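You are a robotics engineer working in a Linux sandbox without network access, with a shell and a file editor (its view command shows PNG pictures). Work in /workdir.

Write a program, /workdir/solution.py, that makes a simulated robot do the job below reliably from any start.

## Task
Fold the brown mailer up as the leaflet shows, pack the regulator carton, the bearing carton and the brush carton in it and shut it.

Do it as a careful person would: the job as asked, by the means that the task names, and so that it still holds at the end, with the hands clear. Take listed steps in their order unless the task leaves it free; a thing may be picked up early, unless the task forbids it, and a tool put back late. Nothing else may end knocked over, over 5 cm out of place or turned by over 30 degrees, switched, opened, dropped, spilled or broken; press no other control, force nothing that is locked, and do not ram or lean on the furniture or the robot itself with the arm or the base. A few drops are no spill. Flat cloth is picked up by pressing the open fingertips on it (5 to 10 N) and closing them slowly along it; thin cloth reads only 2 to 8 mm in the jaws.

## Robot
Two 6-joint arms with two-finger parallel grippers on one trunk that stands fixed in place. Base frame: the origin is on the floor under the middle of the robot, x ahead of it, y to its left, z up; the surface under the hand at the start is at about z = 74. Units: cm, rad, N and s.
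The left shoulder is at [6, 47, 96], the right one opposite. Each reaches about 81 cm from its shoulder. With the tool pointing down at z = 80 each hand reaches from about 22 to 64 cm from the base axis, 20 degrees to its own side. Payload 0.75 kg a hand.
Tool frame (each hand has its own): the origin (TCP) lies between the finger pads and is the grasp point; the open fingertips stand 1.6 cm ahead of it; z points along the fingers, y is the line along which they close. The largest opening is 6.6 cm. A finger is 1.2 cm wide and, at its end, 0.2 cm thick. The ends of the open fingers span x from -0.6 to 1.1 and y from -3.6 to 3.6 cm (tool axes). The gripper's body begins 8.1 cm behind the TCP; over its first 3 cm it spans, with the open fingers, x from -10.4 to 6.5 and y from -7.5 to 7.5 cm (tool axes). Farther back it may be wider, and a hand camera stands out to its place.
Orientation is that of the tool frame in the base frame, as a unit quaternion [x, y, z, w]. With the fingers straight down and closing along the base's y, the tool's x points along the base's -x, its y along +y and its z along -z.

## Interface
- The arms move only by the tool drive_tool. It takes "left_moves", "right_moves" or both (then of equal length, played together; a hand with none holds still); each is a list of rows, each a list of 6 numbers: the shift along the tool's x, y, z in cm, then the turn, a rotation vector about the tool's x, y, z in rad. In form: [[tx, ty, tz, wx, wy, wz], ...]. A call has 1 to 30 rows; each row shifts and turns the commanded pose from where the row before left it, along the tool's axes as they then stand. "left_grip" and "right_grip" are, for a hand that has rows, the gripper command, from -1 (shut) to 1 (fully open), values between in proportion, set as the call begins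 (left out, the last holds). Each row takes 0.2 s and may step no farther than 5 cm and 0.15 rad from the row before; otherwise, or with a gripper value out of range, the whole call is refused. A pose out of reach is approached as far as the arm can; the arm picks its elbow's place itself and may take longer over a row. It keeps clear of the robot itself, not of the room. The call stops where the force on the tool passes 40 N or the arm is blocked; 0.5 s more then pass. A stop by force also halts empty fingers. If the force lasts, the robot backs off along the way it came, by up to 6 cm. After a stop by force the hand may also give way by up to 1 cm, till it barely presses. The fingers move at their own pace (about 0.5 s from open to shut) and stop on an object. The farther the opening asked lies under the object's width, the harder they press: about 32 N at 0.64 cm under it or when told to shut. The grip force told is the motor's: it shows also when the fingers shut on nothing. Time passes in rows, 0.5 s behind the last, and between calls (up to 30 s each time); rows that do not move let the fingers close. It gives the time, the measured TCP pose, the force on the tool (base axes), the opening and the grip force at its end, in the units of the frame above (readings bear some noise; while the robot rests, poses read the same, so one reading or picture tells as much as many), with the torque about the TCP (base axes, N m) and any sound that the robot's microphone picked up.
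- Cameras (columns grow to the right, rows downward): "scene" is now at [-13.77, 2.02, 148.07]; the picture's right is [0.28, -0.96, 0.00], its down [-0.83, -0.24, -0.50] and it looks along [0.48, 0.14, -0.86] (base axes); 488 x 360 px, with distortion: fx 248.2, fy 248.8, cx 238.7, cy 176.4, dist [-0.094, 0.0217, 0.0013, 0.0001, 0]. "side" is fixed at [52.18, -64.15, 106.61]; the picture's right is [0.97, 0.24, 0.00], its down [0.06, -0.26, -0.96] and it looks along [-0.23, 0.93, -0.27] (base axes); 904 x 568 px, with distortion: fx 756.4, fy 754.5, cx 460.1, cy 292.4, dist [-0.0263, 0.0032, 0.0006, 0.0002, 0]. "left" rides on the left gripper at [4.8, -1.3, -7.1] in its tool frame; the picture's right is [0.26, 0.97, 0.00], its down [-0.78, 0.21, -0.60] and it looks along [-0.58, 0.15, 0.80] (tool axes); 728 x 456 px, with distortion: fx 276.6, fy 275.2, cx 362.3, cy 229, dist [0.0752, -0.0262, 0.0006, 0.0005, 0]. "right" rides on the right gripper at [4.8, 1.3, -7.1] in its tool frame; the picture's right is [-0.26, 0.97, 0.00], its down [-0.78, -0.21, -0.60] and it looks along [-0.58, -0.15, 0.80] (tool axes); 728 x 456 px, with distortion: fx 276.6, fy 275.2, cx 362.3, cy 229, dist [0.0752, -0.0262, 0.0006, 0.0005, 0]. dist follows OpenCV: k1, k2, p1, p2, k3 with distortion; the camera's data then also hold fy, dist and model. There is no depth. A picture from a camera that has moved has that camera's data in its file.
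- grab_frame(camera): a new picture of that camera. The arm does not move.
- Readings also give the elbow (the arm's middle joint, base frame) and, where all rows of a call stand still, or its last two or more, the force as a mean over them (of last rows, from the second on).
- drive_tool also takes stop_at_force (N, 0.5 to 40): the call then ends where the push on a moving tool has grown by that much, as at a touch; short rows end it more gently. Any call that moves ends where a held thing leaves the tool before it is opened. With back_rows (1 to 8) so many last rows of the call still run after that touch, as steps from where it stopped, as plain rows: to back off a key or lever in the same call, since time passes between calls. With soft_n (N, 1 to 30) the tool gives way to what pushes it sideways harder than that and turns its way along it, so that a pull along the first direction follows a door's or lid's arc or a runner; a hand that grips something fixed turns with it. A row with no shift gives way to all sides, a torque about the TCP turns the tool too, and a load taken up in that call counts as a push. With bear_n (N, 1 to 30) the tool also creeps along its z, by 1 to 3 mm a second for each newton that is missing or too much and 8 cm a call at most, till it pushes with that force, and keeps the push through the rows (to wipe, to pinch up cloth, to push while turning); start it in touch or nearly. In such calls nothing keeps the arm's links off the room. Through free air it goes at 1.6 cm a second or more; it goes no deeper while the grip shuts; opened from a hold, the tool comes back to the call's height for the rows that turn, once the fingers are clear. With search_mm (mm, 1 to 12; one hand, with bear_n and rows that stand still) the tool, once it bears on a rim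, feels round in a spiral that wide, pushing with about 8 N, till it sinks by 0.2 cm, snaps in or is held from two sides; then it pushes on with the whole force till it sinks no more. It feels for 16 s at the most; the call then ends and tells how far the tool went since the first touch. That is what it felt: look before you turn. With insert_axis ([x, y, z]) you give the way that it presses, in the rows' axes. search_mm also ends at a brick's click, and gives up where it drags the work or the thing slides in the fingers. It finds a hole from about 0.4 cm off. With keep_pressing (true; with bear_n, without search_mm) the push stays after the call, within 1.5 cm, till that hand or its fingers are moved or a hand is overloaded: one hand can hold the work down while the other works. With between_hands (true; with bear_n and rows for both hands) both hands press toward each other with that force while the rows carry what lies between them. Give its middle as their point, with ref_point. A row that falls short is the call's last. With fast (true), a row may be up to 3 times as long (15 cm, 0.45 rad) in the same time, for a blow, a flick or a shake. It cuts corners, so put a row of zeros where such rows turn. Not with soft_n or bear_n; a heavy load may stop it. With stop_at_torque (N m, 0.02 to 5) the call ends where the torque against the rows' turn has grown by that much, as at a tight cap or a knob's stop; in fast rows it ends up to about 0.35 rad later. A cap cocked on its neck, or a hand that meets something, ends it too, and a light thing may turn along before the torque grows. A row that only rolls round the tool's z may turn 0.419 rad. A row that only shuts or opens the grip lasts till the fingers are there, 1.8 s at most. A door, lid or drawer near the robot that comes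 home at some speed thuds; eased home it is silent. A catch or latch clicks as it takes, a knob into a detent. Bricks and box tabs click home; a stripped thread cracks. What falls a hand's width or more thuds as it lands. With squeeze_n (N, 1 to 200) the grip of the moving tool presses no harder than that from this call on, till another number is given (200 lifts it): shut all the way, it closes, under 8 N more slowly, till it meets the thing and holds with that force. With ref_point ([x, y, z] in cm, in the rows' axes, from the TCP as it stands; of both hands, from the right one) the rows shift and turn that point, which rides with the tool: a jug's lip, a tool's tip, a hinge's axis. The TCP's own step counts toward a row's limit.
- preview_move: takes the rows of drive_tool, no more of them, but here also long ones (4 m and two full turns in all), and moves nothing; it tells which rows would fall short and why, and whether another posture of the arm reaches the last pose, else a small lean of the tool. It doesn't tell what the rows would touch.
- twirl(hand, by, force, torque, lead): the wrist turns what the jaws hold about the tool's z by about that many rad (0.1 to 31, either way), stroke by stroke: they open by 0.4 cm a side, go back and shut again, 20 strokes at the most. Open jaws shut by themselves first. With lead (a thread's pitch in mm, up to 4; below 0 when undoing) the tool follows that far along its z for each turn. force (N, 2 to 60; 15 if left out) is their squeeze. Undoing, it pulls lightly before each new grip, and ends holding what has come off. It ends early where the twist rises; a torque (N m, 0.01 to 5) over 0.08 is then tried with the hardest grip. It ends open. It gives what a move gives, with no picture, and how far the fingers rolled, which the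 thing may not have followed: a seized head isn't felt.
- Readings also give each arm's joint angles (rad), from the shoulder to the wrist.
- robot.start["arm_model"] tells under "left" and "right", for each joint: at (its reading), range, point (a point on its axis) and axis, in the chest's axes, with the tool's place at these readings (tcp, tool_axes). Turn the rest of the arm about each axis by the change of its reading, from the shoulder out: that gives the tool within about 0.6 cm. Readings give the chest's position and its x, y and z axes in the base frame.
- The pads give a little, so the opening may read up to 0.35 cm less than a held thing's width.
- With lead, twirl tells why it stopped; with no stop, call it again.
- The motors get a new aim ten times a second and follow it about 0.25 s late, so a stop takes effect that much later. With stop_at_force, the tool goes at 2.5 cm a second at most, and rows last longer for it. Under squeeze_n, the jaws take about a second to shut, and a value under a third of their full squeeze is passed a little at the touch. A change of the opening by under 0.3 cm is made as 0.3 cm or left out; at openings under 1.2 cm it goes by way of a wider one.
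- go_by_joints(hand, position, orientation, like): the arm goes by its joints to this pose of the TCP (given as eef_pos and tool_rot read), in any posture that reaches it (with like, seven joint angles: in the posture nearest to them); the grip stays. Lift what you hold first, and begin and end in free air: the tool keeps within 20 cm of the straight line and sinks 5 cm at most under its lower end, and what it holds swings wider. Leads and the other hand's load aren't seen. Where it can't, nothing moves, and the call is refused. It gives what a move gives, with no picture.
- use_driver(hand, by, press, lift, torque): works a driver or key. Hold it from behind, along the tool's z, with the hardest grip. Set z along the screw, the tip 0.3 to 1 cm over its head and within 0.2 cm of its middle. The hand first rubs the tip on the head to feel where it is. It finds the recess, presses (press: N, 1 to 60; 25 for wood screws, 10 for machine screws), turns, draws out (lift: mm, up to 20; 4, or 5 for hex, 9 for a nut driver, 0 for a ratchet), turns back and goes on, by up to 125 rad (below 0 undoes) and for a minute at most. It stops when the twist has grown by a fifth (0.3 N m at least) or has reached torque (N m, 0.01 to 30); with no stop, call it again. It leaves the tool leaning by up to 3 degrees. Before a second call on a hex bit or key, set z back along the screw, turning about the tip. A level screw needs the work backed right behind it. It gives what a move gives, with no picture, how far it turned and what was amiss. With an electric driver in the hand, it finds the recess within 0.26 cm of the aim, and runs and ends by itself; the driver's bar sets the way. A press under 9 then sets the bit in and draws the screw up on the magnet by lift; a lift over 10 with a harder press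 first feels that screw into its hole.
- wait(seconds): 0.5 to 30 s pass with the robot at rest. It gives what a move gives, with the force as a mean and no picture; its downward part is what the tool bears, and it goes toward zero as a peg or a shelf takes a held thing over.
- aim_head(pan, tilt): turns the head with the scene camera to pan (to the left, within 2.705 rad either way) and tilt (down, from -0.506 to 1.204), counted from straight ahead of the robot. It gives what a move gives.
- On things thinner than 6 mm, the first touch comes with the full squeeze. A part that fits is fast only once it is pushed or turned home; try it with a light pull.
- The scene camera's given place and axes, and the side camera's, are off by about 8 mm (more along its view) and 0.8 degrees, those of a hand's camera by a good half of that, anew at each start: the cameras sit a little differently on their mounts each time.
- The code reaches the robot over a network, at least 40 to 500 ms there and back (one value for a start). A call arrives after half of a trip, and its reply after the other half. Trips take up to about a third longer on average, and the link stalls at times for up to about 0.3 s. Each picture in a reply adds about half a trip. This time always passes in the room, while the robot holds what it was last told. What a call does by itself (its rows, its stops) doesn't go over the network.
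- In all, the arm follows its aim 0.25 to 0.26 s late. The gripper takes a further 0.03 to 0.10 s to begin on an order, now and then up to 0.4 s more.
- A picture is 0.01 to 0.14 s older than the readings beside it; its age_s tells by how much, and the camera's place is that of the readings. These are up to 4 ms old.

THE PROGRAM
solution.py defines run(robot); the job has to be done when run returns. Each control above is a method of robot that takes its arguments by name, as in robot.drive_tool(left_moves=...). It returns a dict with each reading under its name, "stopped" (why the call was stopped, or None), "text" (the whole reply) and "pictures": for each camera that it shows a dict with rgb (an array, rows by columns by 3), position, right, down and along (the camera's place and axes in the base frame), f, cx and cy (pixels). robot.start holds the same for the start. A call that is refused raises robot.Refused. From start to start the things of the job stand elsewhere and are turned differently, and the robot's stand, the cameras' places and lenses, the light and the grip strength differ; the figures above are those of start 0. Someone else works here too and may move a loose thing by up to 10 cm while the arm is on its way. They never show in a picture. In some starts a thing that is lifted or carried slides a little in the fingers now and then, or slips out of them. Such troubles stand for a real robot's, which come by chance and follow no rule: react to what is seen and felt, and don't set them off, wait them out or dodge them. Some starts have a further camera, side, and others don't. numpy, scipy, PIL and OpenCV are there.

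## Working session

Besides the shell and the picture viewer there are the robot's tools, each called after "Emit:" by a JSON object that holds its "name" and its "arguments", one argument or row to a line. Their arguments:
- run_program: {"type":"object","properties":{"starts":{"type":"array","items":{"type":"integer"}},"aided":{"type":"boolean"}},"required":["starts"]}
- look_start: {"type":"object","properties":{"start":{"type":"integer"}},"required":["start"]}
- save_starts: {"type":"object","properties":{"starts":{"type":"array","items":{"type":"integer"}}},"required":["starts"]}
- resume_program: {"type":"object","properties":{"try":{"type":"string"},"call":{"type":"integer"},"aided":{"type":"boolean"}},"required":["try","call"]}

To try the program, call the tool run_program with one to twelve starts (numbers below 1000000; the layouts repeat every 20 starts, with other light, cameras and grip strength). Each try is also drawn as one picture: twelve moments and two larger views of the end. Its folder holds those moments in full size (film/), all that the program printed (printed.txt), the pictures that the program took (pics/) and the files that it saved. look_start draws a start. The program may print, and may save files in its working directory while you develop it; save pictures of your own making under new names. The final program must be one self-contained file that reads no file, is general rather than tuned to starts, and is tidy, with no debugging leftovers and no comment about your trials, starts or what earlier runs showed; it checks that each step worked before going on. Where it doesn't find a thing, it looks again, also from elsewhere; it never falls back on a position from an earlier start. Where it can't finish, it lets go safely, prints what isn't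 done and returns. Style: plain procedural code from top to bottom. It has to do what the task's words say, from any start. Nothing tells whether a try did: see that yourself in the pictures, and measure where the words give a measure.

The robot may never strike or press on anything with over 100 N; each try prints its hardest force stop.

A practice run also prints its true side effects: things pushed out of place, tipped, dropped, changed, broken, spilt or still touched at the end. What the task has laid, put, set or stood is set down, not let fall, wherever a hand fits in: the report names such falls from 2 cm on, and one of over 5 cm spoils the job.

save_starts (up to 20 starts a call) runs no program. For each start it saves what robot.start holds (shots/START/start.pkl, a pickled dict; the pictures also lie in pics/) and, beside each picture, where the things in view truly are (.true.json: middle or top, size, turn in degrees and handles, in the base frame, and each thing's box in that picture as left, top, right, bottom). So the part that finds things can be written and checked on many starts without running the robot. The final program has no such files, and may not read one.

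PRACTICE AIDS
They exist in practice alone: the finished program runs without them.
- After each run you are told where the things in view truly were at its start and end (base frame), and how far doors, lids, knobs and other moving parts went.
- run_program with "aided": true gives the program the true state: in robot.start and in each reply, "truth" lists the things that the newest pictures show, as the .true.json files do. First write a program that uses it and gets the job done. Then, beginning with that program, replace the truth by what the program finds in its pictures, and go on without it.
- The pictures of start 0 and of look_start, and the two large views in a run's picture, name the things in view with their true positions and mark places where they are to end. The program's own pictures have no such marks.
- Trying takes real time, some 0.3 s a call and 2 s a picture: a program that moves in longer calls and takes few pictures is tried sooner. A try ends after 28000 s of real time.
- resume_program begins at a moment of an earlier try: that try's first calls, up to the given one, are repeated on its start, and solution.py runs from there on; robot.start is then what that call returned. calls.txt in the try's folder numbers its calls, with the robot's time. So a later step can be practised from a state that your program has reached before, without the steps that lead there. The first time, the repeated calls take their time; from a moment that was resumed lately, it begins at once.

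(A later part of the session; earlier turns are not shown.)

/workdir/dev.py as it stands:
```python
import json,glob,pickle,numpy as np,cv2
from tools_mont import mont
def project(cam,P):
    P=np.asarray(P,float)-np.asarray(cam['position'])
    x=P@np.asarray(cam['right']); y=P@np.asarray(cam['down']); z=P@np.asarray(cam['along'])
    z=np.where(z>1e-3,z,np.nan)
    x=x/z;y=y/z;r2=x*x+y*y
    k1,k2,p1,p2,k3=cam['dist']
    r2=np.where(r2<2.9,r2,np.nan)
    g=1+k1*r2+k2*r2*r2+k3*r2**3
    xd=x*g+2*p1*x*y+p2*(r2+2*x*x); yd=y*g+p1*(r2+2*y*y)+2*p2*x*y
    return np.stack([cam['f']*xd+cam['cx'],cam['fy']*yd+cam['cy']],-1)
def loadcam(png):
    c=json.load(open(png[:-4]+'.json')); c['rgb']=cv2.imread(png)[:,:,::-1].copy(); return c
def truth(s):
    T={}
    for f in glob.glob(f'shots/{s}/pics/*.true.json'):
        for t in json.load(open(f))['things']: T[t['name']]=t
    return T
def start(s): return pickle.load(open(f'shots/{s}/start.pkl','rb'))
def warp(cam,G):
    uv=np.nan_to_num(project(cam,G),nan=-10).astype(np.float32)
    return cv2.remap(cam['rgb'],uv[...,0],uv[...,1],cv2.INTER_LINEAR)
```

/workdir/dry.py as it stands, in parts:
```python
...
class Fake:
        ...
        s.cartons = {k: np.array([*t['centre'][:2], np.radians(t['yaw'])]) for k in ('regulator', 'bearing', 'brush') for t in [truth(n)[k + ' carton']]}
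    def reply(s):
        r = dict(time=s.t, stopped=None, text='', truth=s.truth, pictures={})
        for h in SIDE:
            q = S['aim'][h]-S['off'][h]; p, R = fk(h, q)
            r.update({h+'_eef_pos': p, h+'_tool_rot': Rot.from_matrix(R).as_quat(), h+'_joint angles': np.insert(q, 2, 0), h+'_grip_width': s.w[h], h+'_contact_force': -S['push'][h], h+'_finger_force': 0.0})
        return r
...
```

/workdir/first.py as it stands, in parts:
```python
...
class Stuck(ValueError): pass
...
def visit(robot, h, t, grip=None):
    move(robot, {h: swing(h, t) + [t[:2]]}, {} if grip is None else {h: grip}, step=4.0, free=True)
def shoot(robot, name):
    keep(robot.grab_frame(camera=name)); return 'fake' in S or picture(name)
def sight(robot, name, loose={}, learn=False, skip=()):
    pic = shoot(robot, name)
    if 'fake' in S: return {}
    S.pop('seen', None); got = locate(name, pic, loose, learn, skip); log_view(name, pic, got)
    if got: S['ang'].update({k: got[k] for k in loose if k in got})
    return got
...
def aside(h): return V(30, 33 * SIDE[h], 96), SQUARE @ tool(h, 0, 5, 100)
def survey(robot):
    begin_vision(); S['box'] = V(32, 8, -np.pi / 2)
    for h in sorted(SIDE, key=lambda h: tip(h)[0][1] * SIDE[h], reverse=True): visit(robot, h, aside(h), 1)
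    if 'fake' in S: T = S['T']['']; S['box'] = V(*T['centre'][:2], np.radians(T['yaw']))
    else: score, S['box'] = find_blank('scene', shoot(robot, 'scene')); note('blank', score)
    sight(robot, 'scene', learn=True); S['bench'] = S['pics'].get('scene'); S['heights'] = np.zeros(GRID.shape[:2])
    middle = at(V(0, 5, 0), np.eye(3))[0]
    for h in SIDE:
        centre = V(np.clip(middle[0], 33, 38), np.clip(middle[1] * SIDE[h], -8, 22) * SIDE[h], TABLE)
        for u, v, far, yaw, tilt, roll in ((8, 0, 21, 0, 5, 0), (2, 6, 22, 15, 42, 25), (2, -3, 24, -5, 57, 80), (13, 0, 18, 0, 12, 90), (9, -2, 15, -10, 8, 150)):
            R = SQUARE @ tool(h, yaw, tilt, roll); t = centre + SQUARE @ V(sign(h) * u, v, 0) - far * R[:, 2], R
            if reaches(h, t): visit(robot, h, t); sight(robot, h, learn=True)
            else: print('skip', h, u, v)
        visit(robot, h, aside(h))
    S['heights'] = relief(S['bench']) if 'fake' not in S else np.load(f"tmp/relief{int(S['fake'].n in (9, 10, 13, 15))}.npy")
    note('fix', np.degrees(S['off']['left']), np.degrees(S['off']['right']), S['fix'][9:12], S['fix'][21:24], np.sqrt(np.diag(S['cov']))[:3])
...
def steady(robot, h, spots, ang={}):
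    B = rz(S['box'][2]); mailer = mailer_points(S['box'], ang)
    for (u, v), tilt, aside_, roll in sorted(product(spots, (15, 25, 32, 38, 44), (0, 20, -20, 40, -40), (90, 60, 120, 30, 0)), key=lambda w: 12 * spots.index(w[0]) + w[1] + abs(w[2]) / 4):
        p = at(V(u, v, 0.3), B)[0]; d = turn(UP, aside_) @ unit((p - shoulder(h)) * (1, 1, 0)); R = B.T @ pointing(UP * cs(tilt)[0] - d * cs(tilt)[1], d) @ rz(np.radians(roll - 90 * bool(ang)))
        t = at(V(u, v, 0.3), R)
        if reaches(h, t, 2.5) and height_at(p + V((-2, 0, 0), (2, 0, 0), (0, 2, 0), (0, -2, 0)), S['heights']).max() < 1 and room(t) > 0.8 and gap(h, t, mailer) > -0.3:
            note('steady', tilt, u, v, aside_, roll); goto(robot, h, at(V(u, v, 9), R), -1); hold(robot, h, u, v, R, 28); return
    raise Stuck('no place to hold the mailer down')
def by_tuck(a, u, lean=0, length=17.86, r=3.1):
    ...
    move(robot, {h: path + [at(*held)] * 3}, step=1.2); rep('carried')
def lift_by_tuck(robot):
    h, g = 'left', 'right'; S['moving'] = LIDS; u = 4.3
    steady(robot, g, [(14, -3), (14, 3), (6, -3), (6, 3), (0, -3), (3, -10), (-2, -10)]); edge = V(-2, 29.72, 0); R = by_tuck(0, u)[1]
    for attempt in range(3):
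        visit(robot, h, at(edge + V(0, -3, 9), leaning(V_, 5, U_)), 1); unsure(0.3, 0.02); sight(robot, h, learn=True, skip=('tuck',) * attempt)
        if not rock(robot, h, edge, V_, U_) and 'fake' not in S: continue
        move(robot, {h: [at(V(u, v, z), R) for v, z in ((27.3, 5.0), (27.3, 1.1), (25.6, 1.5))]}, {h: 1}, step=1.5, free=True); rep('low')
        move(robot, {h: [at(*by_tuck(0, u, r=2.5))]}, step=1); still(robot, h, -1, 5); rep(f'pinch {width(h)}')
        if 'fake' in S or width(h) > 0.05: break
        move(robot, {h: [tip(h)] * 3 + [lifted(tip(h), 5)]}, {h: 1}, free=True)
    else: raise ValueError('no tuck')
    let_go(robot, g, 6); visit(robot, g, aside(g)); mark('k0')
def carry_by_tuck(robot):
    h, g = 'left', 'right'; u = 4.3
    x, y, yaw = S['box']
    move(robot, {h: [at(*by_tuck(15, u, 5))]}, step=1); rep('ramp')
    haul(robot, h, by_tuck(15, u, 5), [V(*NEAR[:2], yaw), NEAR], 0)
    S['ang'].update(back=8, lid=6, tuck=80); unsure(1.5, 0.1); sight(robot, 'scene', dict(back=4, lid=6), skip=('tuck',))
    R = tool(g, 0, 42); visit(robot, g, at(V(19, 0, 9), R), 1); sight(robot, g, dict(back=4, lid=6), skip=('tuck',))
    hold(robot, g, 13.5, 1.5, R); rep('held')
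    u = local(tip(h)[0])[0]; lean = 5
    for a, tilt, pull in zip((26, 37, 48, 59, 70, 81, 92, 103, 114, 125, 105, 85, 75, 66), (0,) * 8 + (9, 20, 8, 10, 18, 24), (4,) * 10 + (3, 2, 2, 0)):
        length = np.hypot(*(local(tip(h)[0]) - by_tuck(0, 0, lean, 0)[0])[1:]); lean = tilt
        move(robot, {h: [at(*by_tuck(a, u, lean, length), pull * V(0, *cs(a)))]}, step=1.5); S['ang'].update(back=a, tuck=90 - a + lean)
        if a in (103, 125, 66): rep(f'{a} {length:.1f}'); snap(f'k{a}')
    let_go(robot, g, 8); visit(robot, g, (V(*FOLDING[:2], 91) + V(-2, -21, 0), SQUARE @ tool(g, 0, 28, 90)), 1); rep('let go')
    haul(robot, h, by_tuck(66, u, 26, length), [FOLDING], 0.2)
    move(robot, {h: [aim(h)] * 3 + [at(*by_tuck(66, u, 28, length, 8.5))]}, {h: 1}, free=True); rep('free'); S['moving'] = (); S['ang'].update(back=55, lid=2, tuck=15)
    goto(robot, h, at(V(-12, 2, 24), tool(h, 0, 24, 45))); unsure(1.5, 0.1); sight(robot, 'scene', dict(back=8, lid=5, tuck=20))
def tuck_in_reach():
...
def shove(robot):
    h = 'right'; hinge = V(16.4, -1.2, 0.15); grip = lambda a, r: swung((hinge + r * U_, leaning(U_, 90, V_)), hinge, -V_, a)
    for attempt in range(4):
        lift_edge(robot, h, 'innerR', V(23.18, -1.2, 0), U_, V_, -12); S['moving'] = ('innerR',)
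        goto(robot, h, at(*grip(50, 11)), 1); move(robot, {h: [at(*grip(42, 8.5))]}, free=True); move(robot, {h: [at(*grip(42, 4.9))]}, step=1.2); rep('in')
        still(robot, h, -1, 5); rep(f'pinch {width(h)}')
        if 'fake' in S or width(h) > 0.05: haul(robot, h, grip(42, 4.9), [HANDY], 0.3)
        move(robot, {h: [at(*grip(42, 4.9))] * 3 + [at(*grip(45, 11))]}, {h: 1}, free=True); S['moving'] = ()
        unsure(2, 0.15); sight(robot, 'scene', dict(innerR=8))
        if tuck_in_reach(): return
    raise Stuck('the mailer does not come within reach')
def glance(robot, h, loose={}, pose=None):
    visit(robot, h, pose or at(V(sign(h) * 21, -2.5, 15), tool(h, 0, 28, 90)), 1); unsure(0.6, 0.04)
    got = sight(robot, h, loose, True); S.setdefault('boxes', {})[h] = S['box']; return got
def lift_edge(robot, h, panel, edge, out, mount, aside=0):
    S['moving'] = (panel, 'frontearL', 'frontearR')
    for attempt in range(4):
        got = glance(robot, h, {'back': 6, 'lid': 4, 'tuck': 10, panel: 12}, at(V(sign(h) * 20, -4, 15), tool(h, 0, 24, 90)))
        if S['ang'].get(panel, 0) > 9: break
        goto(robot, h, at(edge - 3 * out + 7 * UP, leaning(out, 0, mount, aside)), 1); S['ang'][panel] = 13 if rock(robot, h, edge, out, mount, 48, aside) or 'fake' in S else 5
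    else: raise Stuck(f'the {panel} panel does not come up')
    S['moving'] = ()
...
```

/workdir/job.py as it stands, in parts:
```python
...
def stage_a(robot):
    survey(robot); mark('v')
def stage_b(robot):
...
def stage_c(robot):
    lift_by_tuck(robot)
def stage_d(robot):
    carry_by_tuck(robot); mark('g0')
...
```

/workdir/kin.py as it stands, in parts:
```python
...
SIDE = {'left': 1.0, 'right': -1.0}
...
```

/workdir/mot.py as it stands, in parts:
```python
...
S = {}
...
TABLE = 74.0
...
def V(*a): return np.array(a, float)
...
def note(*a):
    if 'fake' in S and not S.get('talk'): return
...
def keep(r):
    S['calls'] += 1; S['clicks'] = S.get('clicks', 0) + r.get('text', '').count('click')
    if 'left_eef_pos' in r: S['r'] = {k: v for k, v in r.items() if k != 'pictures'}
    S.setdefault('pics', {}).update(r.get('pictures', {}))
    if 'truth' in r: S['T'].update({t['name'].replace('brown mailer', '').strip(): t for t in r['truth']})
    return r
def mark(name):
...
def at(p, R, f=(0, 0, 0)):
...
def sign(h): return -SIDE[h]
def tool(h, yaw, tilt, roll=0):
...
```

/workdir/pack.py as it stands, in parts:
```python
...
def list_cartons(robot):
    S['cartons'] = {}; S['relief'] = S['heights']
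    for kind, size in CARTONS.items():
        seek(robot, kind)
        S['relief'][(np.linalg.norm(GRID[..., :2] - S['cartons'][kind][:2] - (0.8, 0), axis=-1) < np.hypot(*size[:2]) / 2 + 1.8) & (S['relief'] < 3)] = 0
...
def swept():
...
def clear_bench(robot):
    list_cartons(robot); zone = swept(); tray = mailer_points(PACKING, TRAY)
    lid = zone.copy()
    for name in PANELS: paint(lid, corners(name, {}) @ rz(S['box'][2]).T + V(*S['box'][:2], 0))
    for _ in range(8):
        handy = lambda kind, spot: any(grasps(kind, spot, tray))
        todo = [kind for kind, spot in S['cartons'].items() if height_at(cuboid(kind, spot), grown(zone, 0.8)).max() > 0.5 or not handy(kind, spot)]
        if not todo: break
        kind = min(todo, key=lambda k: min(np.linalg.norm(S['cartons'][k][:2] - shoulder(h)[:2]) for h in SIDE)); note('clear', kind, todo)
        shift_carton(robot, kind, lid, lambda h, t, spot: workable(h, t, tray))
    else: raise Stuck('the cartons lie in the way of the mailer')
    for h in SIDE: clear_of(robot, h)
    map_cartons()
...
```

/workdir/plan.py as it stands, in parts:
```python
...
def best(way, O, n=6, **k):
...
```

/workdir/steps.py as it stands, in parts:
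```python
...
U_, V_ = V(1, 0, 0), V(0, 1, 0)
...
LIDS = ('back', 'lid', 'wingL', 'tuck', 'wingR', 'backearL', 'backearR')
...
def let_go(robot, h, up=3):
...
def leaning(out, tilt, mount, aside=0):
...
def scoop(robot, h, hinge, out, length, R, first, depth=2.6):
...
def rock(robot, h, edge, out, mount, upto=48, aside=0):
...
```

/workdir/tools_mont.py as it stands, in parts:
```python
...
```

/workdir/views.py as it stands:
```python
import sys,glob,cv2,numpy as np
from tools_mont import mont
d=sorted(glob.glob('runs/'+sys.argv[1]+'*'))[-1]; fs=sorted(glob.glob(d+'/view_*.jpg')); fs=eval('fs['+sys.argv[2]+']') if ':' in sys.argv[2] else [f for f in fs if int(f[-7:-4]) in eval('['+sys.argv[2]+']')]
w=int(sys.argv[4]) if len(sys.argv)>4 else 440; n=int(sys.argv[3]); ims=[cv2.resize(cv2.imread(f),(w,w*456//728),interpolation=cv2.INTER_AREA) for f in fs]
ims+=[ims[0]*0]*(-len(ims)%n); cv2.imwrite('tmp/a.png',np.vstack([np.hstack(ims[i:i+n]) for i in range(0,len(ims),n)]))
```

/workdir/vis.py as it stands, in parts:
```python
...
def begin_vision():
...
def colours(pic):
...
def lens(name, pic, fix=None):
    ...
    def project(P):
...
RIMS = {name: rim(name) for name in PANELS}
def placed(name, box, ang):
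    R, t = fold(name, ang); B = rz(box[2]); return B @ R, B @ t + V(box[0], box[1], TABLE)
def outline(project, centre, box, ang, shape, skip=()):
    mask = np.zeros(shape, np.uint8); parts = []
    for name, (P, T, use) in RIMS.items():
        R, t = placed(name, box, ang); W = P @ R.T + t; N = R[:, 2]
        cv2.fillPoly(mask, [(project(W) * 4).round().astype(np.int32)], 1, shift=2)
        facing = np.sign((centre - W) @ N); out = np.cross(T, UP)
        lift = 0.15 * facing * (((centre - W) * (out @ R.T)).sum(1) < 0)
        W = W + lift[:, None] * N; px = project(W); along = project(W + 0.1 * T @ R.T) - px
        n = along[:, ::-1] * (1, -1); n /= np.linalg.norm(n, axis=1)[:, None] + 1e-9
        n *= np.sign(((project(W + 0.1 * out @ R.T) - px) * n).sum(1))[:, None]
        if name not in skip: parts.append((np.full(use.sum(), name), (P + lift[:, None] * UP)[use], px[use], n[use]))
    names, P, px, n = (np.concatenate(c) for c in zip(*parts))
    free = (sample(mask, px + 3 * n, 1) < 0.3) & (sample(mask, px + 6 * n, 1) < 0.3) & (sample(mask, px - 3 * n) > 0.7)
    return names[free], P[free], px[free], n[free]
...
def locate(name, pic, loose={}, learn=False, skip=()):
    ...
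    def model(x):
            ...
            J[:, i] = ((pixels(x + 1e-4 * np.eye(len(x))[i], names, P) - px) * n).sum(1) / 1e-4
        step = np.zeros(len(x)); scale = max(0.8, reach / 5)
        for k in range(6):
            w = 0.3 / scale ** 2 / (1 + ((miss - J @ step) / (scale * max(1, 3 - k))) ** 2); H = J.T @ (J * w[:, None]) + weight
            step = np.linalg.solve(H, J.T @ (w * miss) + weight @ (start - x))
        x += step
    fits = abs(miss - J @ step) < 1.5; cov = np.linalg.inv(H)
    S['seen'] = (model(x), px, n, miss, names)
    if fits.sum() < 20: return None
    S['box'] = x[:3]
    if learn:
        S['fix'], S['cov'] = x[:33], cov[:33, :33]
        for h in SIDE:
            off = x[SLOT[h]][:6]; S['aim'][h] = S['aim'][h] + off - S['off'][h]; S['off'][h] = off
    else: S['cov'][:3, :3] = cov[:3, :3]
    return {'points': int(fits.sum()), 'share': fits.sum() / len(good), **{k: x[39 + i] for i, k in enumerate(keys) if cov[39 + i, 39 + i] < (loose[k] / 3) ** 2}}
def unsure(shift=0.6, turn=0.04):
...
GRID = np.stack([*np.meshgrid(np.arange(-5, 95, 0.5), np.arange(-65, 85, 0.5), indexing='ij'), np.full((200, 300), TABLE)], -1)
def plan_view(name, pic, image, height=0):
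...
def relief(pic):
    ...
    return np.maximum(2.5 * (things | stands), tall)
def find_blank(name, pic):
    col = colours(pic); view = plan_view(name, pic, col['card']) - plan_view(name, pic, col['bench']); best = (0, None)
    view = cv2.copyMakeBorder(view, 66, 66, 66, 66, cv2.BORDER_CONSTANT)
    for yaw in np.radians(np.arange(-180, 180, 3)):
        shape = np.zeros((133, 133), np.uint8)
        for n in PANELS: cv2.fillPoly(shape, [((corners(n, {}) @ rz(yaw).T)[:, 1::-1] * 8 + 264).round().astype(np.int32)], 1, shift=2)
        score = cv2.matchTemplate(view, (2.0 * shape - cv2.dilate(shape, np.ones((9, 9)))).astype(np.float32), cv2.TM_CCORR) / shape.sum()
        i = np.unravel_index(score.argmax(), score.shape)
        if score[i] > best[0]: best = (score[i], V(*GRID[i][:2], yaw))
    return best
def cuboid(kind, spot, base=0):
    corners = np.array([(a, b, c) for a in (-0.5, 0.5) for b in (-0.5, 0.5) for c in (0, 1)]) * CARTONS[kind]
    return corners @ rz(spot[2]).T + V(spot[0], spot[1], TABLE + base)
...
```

View /workdir/runs/058_start10/film.png

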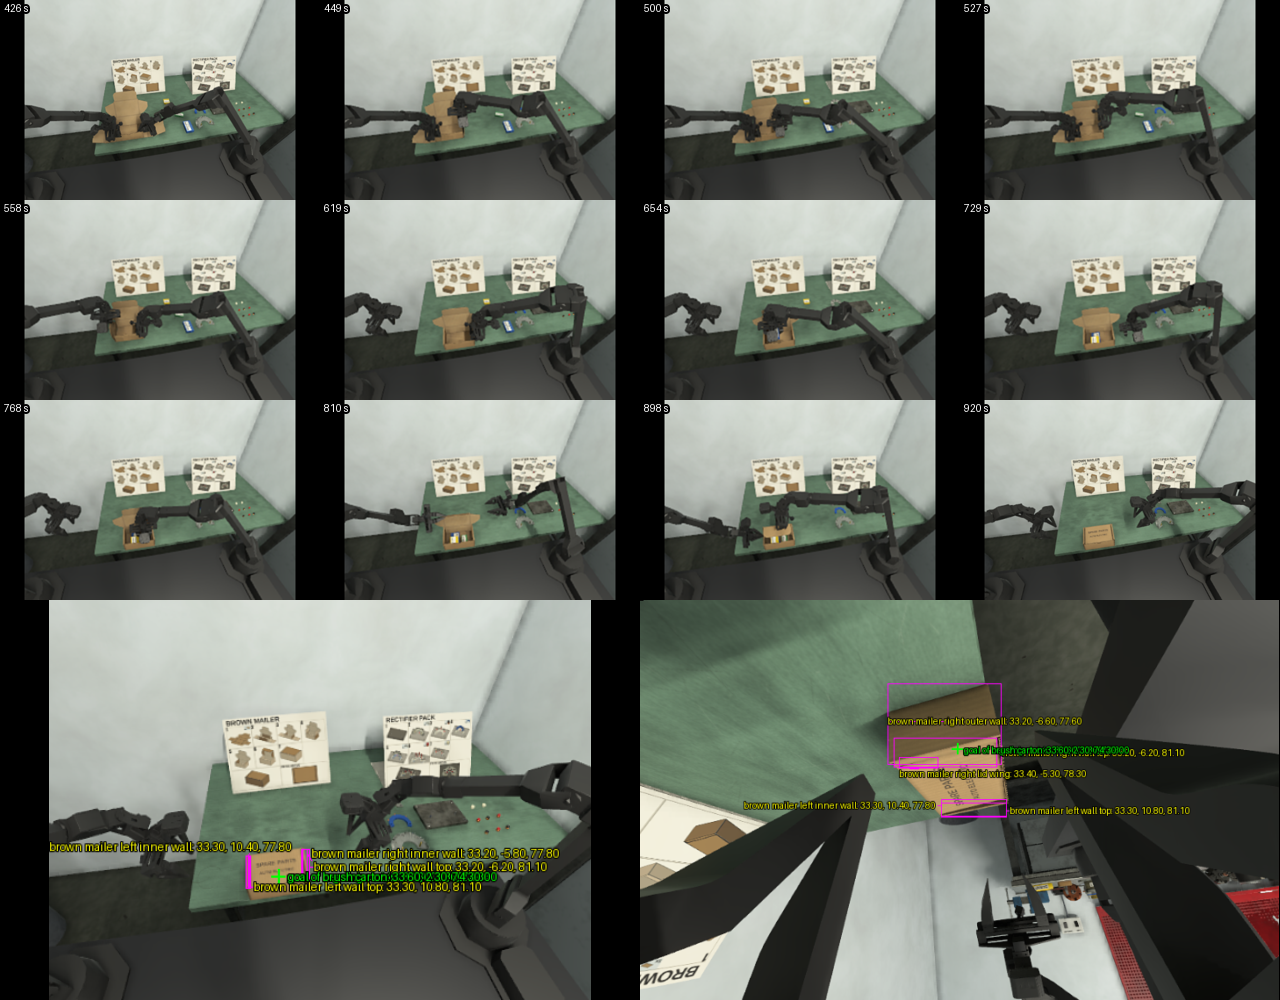

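```bash
cd /workdir; mkdir -p tmp/bak1 && cp *.py tmp/bak1/; ls runs/058_start10; cat runs/058_start10/printed.txt | tail; tail -1 runs/058_start10/log.txt; grep ' end ' runs/058_start10/log.txt
```

```text
calls.txt
film
film.png
log.txt
mark_box.pkl
mark_bs.pkl
mark_m.pkl
mark_n.pkl
mark_s3.pkl
mark_t.pkl
mark_w2.pkl
mark_z.pkl
pics
printed.txt
solution.py
view_034.jpg
view_034.pkl
view_035.jpg
view_035.pkl
view_036.jpg
view_036.pkl
view_037.jpg
view_037.pkl
view_038.jpg
view_038.pkl
view_039.jpg
view_039.pkl
view_040.jpg
view_040.pkl
view_041.jpg
view_041.pkl
view_042.jpg
view_042.pkl
view_043.jpg
view_043.pkl
view_044.jpg
view_044.pkl
MARK z 460 t 919.8
    460 end [33.2, 2.3, 74.1] -90.0 0 fw=89.3 bw=90.7 row=89.7 low=89.7 rfe=89.5 rbe=89.5 lfe=89.5 lbe=89.5 rwt=80.5 riw=98.9 liw=99.7 lwt=79.6 llw=91.1 l=91.5 tf=88.1 rlw=92.4
```

```bash
cd /workdir && nproc && cat tmp/all.sh; cat > tmp/all2.sh <<'E'
for n in "$@"; do echo $n; done | xargs -P 4 -I{} sh -c 'python dry.py {} > tmp/dry_{}.txt 2>&1'
for n in "$@"; do echo "== $n: $(grep -v '^   ' tmp/dry_$n.txt | tr '\n' ' ' | cut -c1-330)"; done
E
time bash tmp/all2.sh $(seq 0 19)
```

```text
2
cd /workdir; for n in "$@"; do echo $n; done | xargs -P2 -I{} sh -c 'python dry.py {} > tmp/dry{}.txt 2>&1'
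for n in "$@"; do echo "== $n"; grep -vE "fold_over<fold_front lb:lid=0.1|push_ear<stage_. .b:wing.=-0.1 .:table=0.4$|push_ear<stage_. .b:inner|goto<fetch l:table=0.4$|haul<stage_m|dip_lid<stage_q r:table=-0.1$" tmp/dry$n.txt | cut -c1-220; done
== 0: time 1054 calls 527 
== 1: [('run', 3), ('go', 64), ('stage_n', 44), ('pack', 175)] the regulator carton is out of reach time 696 calls 348 
== 2: [('run', 3), ('go', 64), ('stage_n', 44), ('pack', 175)] the bearing carton is out of reach time 717 calls 352 
== 3: [('run', 3), ('go', 64), ('stage_n', 44), ('pack', 175)] the brush carton is out of reach time 744 calls 368 
== 4: [('run', 3), ('go', 64), ('stage_b', 6), ('clear_bench', 165)] the bearing carton is out of reach time 62 calls 34 
== 5: [('run', 3), ('go', 64), ('stage_n', 44), ('pack', 175)] the brush carton is out of reach time 796 calls 389 
== 6: time 1054 calls 523 
== 7: [('run', 3), ('go', 64), ('stage_n', 44), ('pack', 175)] the brush carton is out of reach time 783 calls 388 
== 8: [('run', 3), ('go', 64), ('stage_b', 6), ('clear_bench', 165)] the brush carton is out of reach time 123 calls 68 
== 9: time 894 calls 441 
== 10: time 920 calls 456 
== 11: time 1007 calls 502 
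== 12: time 977 calls 482 
== 13: time 891 calls 440 
== 14: [('run', 3), ('go', 64), ('stage_b', 6), ('clear_bench', 165)] the brush carton is out of reach time 91 calls 50 
== 15: time 914 calls 455 
== 16: time 1008 calls 502 
== 17: time 1007 calls 501 
== 18: time 1020 calls 517 
== 19: [('run', 3), ('go', 64), ('stage_b', 6), ('clear_bench', 165)] the regulator carton is out of reach time 62 calls 34 
real	5m3.002s
user	9m52.774s
sys	0m1.351s
```

```bash
cd /workdir && cat dev.py && python - <<'E'
from dev import *
for n in (4,):
    for k,t in truth(n).items():
        if 'mailer' not in k: print(k, {a:b for a,b in t.items() if a in ('centre','size','yaw','top')})
import numpy as np
print()
for n in range(20):
    T=truth(n); print(n, T['brown mailer']['centre'][:2], T['brown mailer']['yaw'], *[(k[:3], *T[k+' carton']['centre'][:2], T[k+' carton']['yaw']) for k in ('regulator','bearing','brush')])
E
```

```text
import json,glob,pickle,numpy as np,cv2
from tools_mont import mont
def project(cam,P):
    P=np.asarray(P,float)-np.asarray(cam['position'])
    x=P@np.asarray(cam['right']); y=P@np.asarray(cam['down']); z=P@np.asarray(cam['along'])
    z=np.where(z>1e-3,z,np.nan)
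    x=x/z;y=y/z;r2=x*x+y*y
    k1,k2,p1,p2,k3=cam['dist']
    r2=np.where(r2<2.9,r2,np.nan)
    g=1+k1*r2+k2*r2*r2+k3*r2**3
    xd=x*g+2*p1*x*y+p2*(r2+2*x*x); yd=y*g+p1*(r2+2*y*y)+2*p2*x*y
    return np.stack([cam['f']*xd+cam['cx'],cam['fy']*yd+cam['cy']],-1)
def loadcam(png):
    c=json.load(open(png[:-4]+'.json')); c['rgb']=cv2.imread(png)[:,:,::-1].copy(); return c
def truth(s):
    T={}
    for f in glob.glob(f'shots/{s}/pics/*.true.json'):
        for t in json.load(open(f))['things']: T[t['name']]=t
    return T
def start(s): return pickle.load(open(f'shots/{s}/start.pkl','rb'))
def warp(cam,G):
    uv=np.nan_to_num(project(cam,G),nan=-10).astype(np.float32)
    return cv2.remap(cam['rgb'],uv[...,0],uv[...,1],cv2.INTER_LINEAR)
regulator carton {'centre': [57.8, -4.1, 75.0], 'size': [8.5, 5.2, 2.0], 'yaw': 32.0}
bearing carton {'centre': [66.3, 16.4, 74.8], 'size': [4.6, 4.6, 1.7], 'yaw': 69.0}
brush carton {'centre': [62.5, 7.0, 74.8], 'size': [6.2, 3.6, 1.6], 'yaw': 99.0}

0 [28.9, 13.6] -48.0 ('reg', 49.3, -6.3, 87.0) ('bea', 58.9, 16.7, 136.0) ('bru', 57.7, 5.0, -144.0)
1 [26.4, 20.6] -35.0 ('reg', 51.1, 1.4, -86.0) ('bea', 33.4, -9.2, -171.0) ('bru', 57.8, 17.3, -51.0)
2 [38.8, 20.9] -12.0 ('reg', 47.6, -6.7, 156.0) ('bea', 64.0, 9.5, 22.0) ('bru', 56.7, 1.9, -107.0)
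3 [32.4, 7.3] -48.0 ('reg', 37.9, -12.2, 140.0) ('bea', 55.8, -2.6, -137.0) ('bru', 64.7, 9.8, -62.0)
4 [34.0, 11.1] -37.0 ('reg', 57.8, -4.1, 32.0) ('bea', 66.3, 16.4, 69.0) ('bru', 62.5, 7.0, 99.0)
5 [26.2, 22.2] -41.0 ('reg', 42.6, -5.6, 65.0) ('bea', 51.6, 10.5, 58.0) ('bru', 59.7, 5.3, 2.0)
6 [28.7, 21.4] -6.0 ('reg', 42.4, -8.0, -32.0) ('bea', 47.5, -0.1, 67.0) ('bru', 53.7, 6.3, -97.0)
7 [36.2, 25.0] -10.0 ('reg', 49.5, -8.2, -120.0) ('bea', 51.2, 5.7, 133.0) ('bru', 61.4, 5.6, -12.0)
8 [30.1, 12.0] -27.0 ('reg', 43.0, -17.7, 162.0) ('bea', 53.7, 15.2, -130.0) ('bru', 62.2, 5.5, -119.0)
9 [28.5, -2.8] -62.0 ('reg', 33.6, -33.3, -137.0) ('bea', 44.4, -33.5, -116.0) ('bru', 52.9, -19.5, -96.0)
10 [35.5, 1.3] -93.0 ('reg', 36.8, -30.8, 1.0) ('bea', 62.8, -21.8, 87.0) ('bru', 48.1, -28.0, 67.0)
11 [30.3, 10.2] -29.0 ('reg', 43.8, -11.4, 117.0) ('bea', 57.2, -2.3, 34.0) ('bru', 55.5, 11.1, -56.0)
12 [30.2, 13.9] -21.0 ('reg', 49.3, -6.3, -71.0) ('bea', 35.0, -4.6, 22.0) ('bru', 64.0, 12.6, 7.0)
13 [34.0, 4.8] -72.0 ('reg', 30.6, -29.8, 89.0) ('bea', 46.7, -29.9, -8.0) ('bru', 51.0, -14.5, -154.0)
14 [29.9, 6.6] -29.0 ('reg', 43.9, -19.8, 152.0) ('bea', 59.4, 9.5, 98.0) ('bru', 61.0, -8.4, -44.0)
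15 [31.1, 2.8] -92.0 ('reg', 24.9, -29.9, 90.0) ('bea', 40.4, -29.4, -38.0) ('bru', 50.4, -17.2, 179.0)
16 [28.6, 14.0] -39.0 ('reg', 41.3, -14.3, 127.0) ('bea', 55.4, 17.5, 67.0) ('bru', 59.9, -2.5, 12.0)
17 [27.7, 19.4] -67.0 ('reg', 49.1, -7.1, 27.0) ('bea', 65.1, 17.7, -55.0) ('bru', 50.8, 7.5, -35.0)
18 [27.2, 19.8] -73.0 ('reg', 44.6, -12.5, 12.0) ('bea', 50.0, 5.7, -58.0) ('bru', 57.9, 14.6, 150.0)
19 [33.3, 5.9] -35.0 ('reg', 65.9, -15.4, -49.0) ('bea', 50.4, -21.6, 83.0) ('bru', 57.6, -10.2, -60.0)
```

```bash
cd /workdir && cat > tmp/rel.py <<'E'
import sys; sys.path.insert(0,'/workdir')
from pack import *
from dev import start, truth
begin_vision(); ims=[]
for n in map(int,sys.argv[1:]):
    pic={**start(n)['pictures']['scene'],'q':None}
    H=relief(pic); np.save(f'tmp/raw{n}.npy',H)
    im=np.dstack([plan_view('scene',pic,pic['rgb'][...,c]) for c in (2,1,0)]).astype(np.uint8)
    im[H>0]=im[H>0]*0.6+np.array([0,0,90]); im[H>3]=im[H>3]*0.6+np.array([90,0,0])
    im=cv2.resize(im[::-1,::-1][:150,50:280],None,fx=1.8,fy=1.8); cv2.putText(im,str(n),(5,20),0,0.7,(255,255,255),2); ims.append(im)
cv2.imwrite('tmp/a.png',np.vstack([np.hstack(ims[i:i+3]) for i in range(0,len(ims),3)]))
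E
python tmp/rel.py 1 2 3 4 5 7 8 14 19
```

```text
(no output)
```

View /workdir/tmp/a.png

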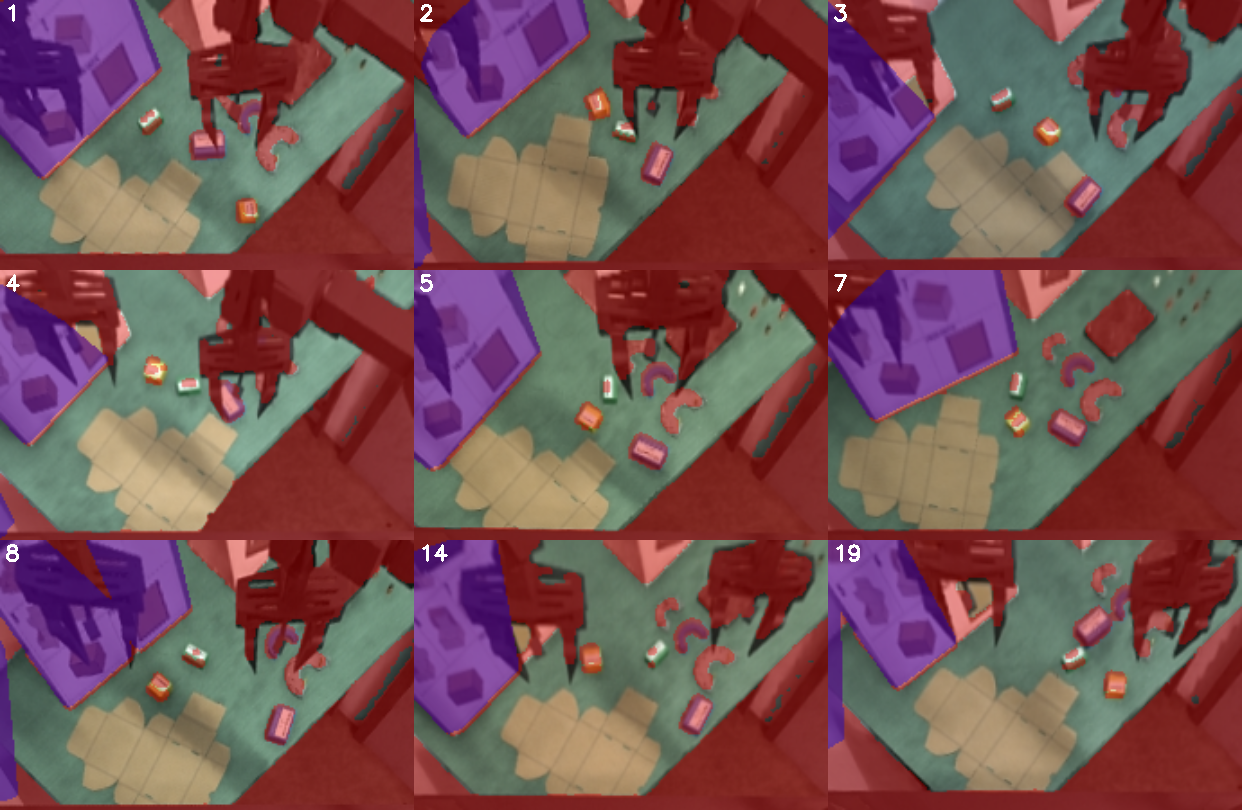

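```bash
cd /workdir && python views.py 058 "34,35,36,37,38,43" 2 640
```

```text
(no output)
```

View /workdir/tmp/a.png

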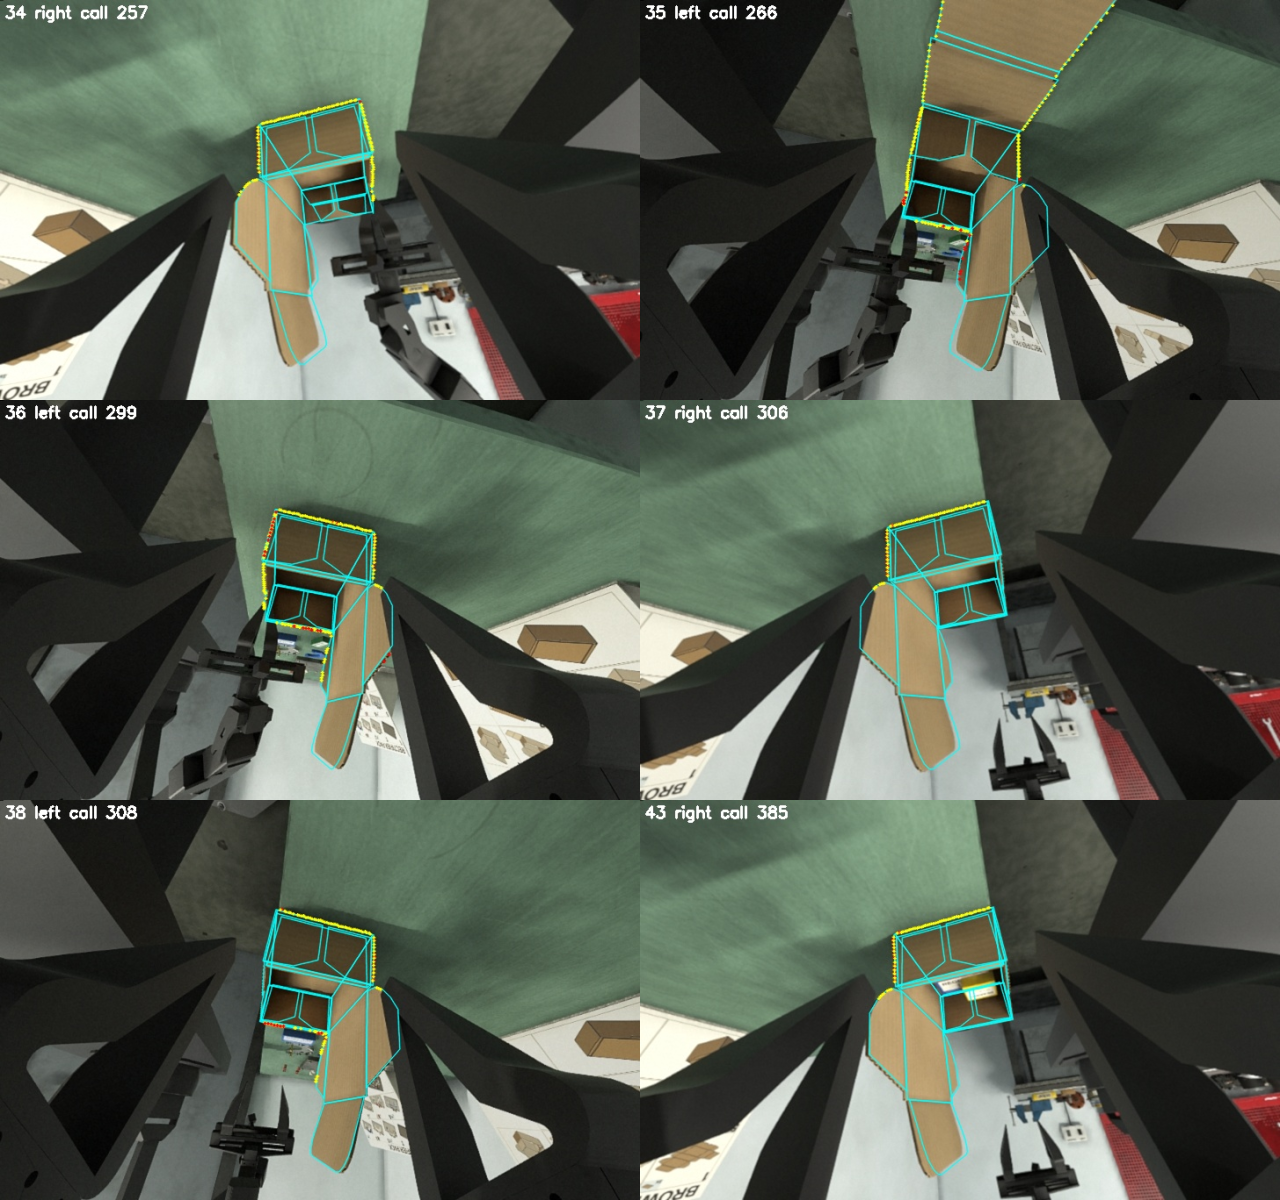

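```bash
cd /workdir && python - <<'E'
s=open('vis.py').read()
s=s.replace('''def outline(project, centre, box, ang, shape, skip=()):
    mask = np.zeros(shape, np.uint8); parts = []
    for name, (P, T, use) in RIMS.items():
        R, t = placed(name, box, ang); W = P @ R.T + t; N = R[:, 2]
        cv2.fillPoly(mask, [(project(W) * 4).round().astype(np.int32)], 1, shift=2)
''','''def silhouette(project, box, ang, shape):
    mask = np.zeros(shape, np.uint8)
    for name, (P, _, _) in RIMS.items():
        R, t = placed(name, box, ang); cv2.fillPoly(mask, [(project(P @ R.T + t) * 4).round().astype(np.int32)], 1, shift=2)
    return mask
def misfit(col, project, box, ang, margin):
    mask = silhouette(project, box, ang, col['card'].shape); ring = lambda k: np.ones((2 * k * margin + 1,) * 2)
    inside, around = cv2.erode(mask, ring(1)) > 0, cv2.dilate(mask, ring(6)) > cv2.dilate(mask, ring(1))
    return (col['bench'][inside].sum() + col['card'][around].sum()) / (col['card'][inside].sum() + 1)
def outline(project, centre, box, ang, shape, skip=()):
    mask = silhouette(project, box, ang, shape); parts = []
    for name, (P, T, use) in RIMS.items():
        R, t = placed(name, box, ang); W = P @ R.T + t; N = R[:, 2]
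''')
open('vis.py','w').write(s)
E
cat > tmp/t2.py <<'E'
import sys,glob; sys.path.insert(0,'/workdir')
from pack import *
for run in ('051_start0','051_start10','058_start10'):
    out=[]
    for f in sorted(glob.glob(f'runs/{run}/view_*.pkl')):
        name,pic,ang,box,fix,T=pickle.load(open(f,'rb'))
        if isinstance(ang,str): continue
        S['fix']=fix; col=colours(pic); pr=lens(name,pic)[0]; m=4 if name in SIDE else 2
        out.append(f"{f[-6:-4]}{name[0]} {misfit(col,pr,box,ang,m):.2f}/{misfit(col,pr,box+V(1.4,1.4,0),ang,m):.2f}")
    print(run,*out,sep='  ')
E
python tmp/t2.py
```

```text
051_start0  01s 0.03/0.07  02l 0.00/0.08  03l 0.00/0.14  04l 0.00/0.16  05l 0.01/0.17  06l 0.00/0.10  07r 0.00/0.05  08r 0.01/0.13  09r 0.03/0.22  10r 0.01/0.16  11r 0.00/0.15  18l 0.00/0.08  19l 0.00/0.07  20s 0.04/0.05  21r 0.02/0.13  22s 0.03/0.04  23r 0.02/0.15  24r 0.01/0.17  25l 0.00/0.16  26l 0.00/0.15  27l 0.00/0.15  28l 0.01/0.12  29r 0.01/0.14  30l 0.00/0.14  31l 0.07/0.13  32l 0.00/0.20  33l 0.00/0.16  34r 0.06/0.17  35r 0.95/1.07
051_start10  01s 0.00/0.05  02l 0.00/0.08  03l 0.00/0.10  04l 0.00/0.10  05l 0.00/0.11  06l 0.00/0.04  07r 0.00/0.09  08r 0.00/0.09  09r 0.00/0.07  10r 0.00/0.13  11r 0.00/0.06  15r 0.01/0.14  16r 0.01/0.17  17s 0.00/0.02  18l 0.00/0.10  19s 0.00/0.04  20r 0.04/0.16  21s 0.01/0.03  22r 0.04/0.16  23l 0.02/0.18  24l 0.02/0.16  25l 0.02/0.16  26l 0.02/0.15  27r 0.02/0.18  28l 0.01/0.17  29l 0.06/0.14  30l 0.01/0.21  31l 0.02/0.13  32r 0.00/0.16  33r 0.00/0.13  34r 0.11/0.09  35l 0.04/0.13  36l 0.16/0.17  37r 1.80/1.87  38l 1.07/1.11  43r 2.40/2.86  44l 1.10/0.98
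058_start10  34r 0.02/0.08  35l 0.01/0.15  36l 0.00/0.22  37r 0.00/0.09  38l 0.00/0.19  43r 0.00/0.09  44l 0.01/0.20
```

```bash
cd /workdir && python - <<'E'
s=open('vis.py').read()
a=s.index("def find_blank"); b=s.index("def cuboid")
s=s[:a]+'''def find_mailer(pic, span):
    col = colours(pic); view = plan_view('scene', pic, col['card']) - plan_view('scene', pic, col['bench']); best = (0, None)
    view = cv2.copyMakeBorder(view, 80, 80, 80, 80, cv2.BORDER_CONSTANT); eye = lens('scene', pic)[1]
    on_bench = lambda P: ((eye + (P - eye) * (TABLE - eye[2]) / (P[:, 2:] - eye[2]))[:, 1::-1] - S['box'][1::-1]) * 2 + 80
    for yaw in S['box'][2] + np.radians(np.arange(-span, span, 3)):
        shape = silhouette(on_bench, V(*S['box'][:2], yaw), S['ang'], (161, 161))
        score = cv2.matchTemplate(view, (2.0 * shape - cv2.dilate(shape, np.ones((9, 9)))).astype(np.float32), cv2.TM_CCORR) / shape.sum()
        i = np.unravel_index(score.argmax(), score.shape)
        if score[i] > best[0]: best = (score[i], V(*GRID[i][:2], yaw))
    return best
'''+s[b:]
s=s.replace("    if fits.sum() < 20: return None\n","    project, _, box, ang = model(x); wrong = misfit(col, project, box, ang, 4 if name in SIDE else 2)\n    if fits.sum() < 20 or wrong > 0.12: note('   rejected', int(fits.sum()), float(wrong)); return None\n")
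s=s.replace("'share': fits.sum() / len(good)","'share': fits.mean(), 'wrong': 100 * wrong")
open('vis.py','w').write(s)
f=open('first.py').read()
f=f.replace("else: score, S['box'] = find_blank('scene', shoot(robot, 'scene')); note('blank', score)","else: score, S['box'] = find_mailer(shoot(robot, 'scene'), 180); note('blank', score)")
f=f.replace("""np.load(f"tmp/relief{int(S['fake'].n in (9, 10, 13, 15))}.npy")""","S['fake'].relief()")
a=f.index("def lift_by_tuck"); b=f.index("def carry_by_tuck")
f=f[:a]+'''def lift_by_tuck(robot):
    h, g = 'left', 'right'; S['moving'] = LIDS; edge = V(-2, 29.72, 0); before = S['box'].copy(); taken = False
    steady(robot, g, [(14, -3), (14, 3), (6, -3), (6, 3), (0, -3), (3, -10), (-2, -10)])
    for attempt in range(7):
        glance(robot, h, {'tuck': 12}, (edge + V(0, -3, 9), leaning(V_, 5, U_)))
        if np.linalg.norm(S['box'] - before) > 3: break
        if S['ang'].get('tuck', 0) < 9: S['ang']['tuck'] = 15 if rock(robot, h, edge, V_, U_) or 'fake' in S else 5; continue
        taken = scoop(robot, h, V(4.3, 23.51, 0.15), V_, 6.21, by_tuck(0, 0)[1], S['ang']['tuck'], 3.7)
        if taken: break
        S['ang']['tuck'] = 5
    let_go(robot, g, 6); visit(robot, g, aside(g)); return taken
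'''+f[b:]
a=f.index("def glance"); b=f.index("def lift_edge(")
f=f[:a]+'''def refind(robot, loose={}):
    pic = shoot(robot, 'scene')
    if 'fake' in S: return 0
    score, box = find_mailer(pic, 45); note('   refind', float(score), box * (1, 1, 57.3)); before = S['box']
    if score < 0.25: raise Stuck('the mailer is not to be seen')
    S['box'] = box; unsure(1, 0.06); sight(robot, 'scene', loose); moved = np.linalg.norm((S['box'] - before) * (1, 1, 15))
    return moved
def glance(robot, h, loose={}, pose=None):
    for attempt in range(3):
        visit(robot, h, at(*(pose or (V(sign(h) * 21, -2.5, 15), tool(h, 0, 28, 90)))), 1); unsure(0.6, 0.04); before = S['box']
        got = sight(robot, h, {k: v * (1 + attempt) for k, v in loose.items()}, True)
        if got is not None: break
        if refind(robot, loose) < 2: S['box'] = before
    S.setdefault('boxes', {})[h] = S['box']; return got
'''+f[b:]
f=f.replace("at(V(sign(h) * 20, -4, 15), tool(h, 0, 24, 90)))","(V(sign(h) * 20, -4, 15), tool(h, 0, 24, 90)))")
f=f.replace("unsure(2, 0.15); sight(robot, 'scene', dict(innerR=8))","refind(robot, dict(innerR=8))")
open('first.py','w').write(f)
j=open('job.py').read()
j=j.replace("    lift_by_tuck(robot)\n","""    for attempt in range(3):
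        if lift_by_tuck(robot): return mark('k0')
        visit(robot, 'left', aside('left')); clear_bench(robot)
        if not tuck_in_reach(): shove(robot)
    raise Stuck('the tuck flap cannot be taken')
""").replace("    survey(robot); mark('v')","    survey(robot); S['bare'] = S['heights']; mark('v')")
open('job.py','w').write(j)
p=open('pack.py').read()
p=p.replace("S['cartons'] = {}; S['relief'] = S['heights']","S['cartons'] = {}; S['relief'] = S.get('relief', S['heights']).copy(); np.save('relief.npy', S['heights']) if 'fake' not in S else 0")
p=p.replace("list_cartons(robot); zone = swept()","list_cartons(robot); refind(robot); zone = swept()")
open('pack.py','w').write(p)
d=open('dry.py').read()
d=d.replace("    def reply(s):","""    def relief(s):
        import glob
        f = sorted(glob.glob(f'runs/*_start{s.n}/relief.npy'))
        return np.load(f[0] if f else f"tmp/relief{int(s.n in (9, 10, 13, 15))}.npy")
    def reply(s):""")
open('dry.py','w').write(d)
E
python dry.py 0 | tail -22; cat > tmp/t3.py <<'E'
import sys,glob; sys.path.insert(0,'/workdir')
from pack import *
for run in ('051_start0','051_start10'):
    for f in sorted(glob.glob(f'runs/{run}/view_*.pkl')):
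        name,pic,ang,box,fix,T=pickle.load(open(f,'rb'))
        if isinstance(ang,str) or name!='scene': continue
        S['fix']=fix; S['ang']=ang; S['box']=box+V(6,-6,0.2); sc,b=find_mailer(pic,45); print(run,f[-7:-4],round(sc,2),((b-box)*(1,1,57)).round(1))
E
python tmp/t3.py
```

```text
   sh descend<rock l:stand=0.2
   sh rock<lift_by_tuck l:stand=-0.2
   sh feel<rock l:stand=-0.2
   sh descend<scoop l:stand=-0.3
   k0 carry_by_tuck<stage_d hands=0.2
   g0 rock<lift_edge lb:wingL=0.3
   g overfold_back<stage_e l:stand=-1.4
   d fold_over<fold_front lb:lid=-0.1 lb:tuck=-0.1 lb:wingR=0.1
   f goto<push_ear l:stand=-1.9
   f push_ear<stage_g l:stand=-1.8 lb:wingL=-0.1 lb:tuck=0.3 l:table=0.4
   e2 push_ear<stage_h rb:wingR=-0.1 r:table=0.4
   s2 visit<glance rb:tuck=0.4
   s2 raise_side<stage_k lb:tuck=0.1
   s3 iron<lock_side lb:wingL=0.0
   box haul<stage_m rb:lid=-0.1 rb:tuck=0.4 rb:wingR=-0.1
   m put<pack rb:tuck=-0.1 rb:lid=0.2 lb:tuck=-0.1 lb:lid=0.1
   m descend<put rb:lid=0.1 rb:tuck=-0.1 lb:lid=0.1 lb:tuck=-0.1
   w2 dip_lid<stage_q r:table=-0.1
time 1059 calls 532
051_start0 001 0.96 [ 0.   0.  -0.5]
051_start0 020 1.0 [ 0.4  0.2 -0.5]
051_start0 022 1.07 [-0.  -0.1  2.4]
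051_start10 001 1.16 [ 0.1 -0.1 -0.5]
051_start10 017 0.95 [ 0.3  0.  -0.5]
051_start10 019 0.95 [-0.1  0.3 -0.5]
051_start10 021 1.1 [-0.   0.6 -0.5]
```

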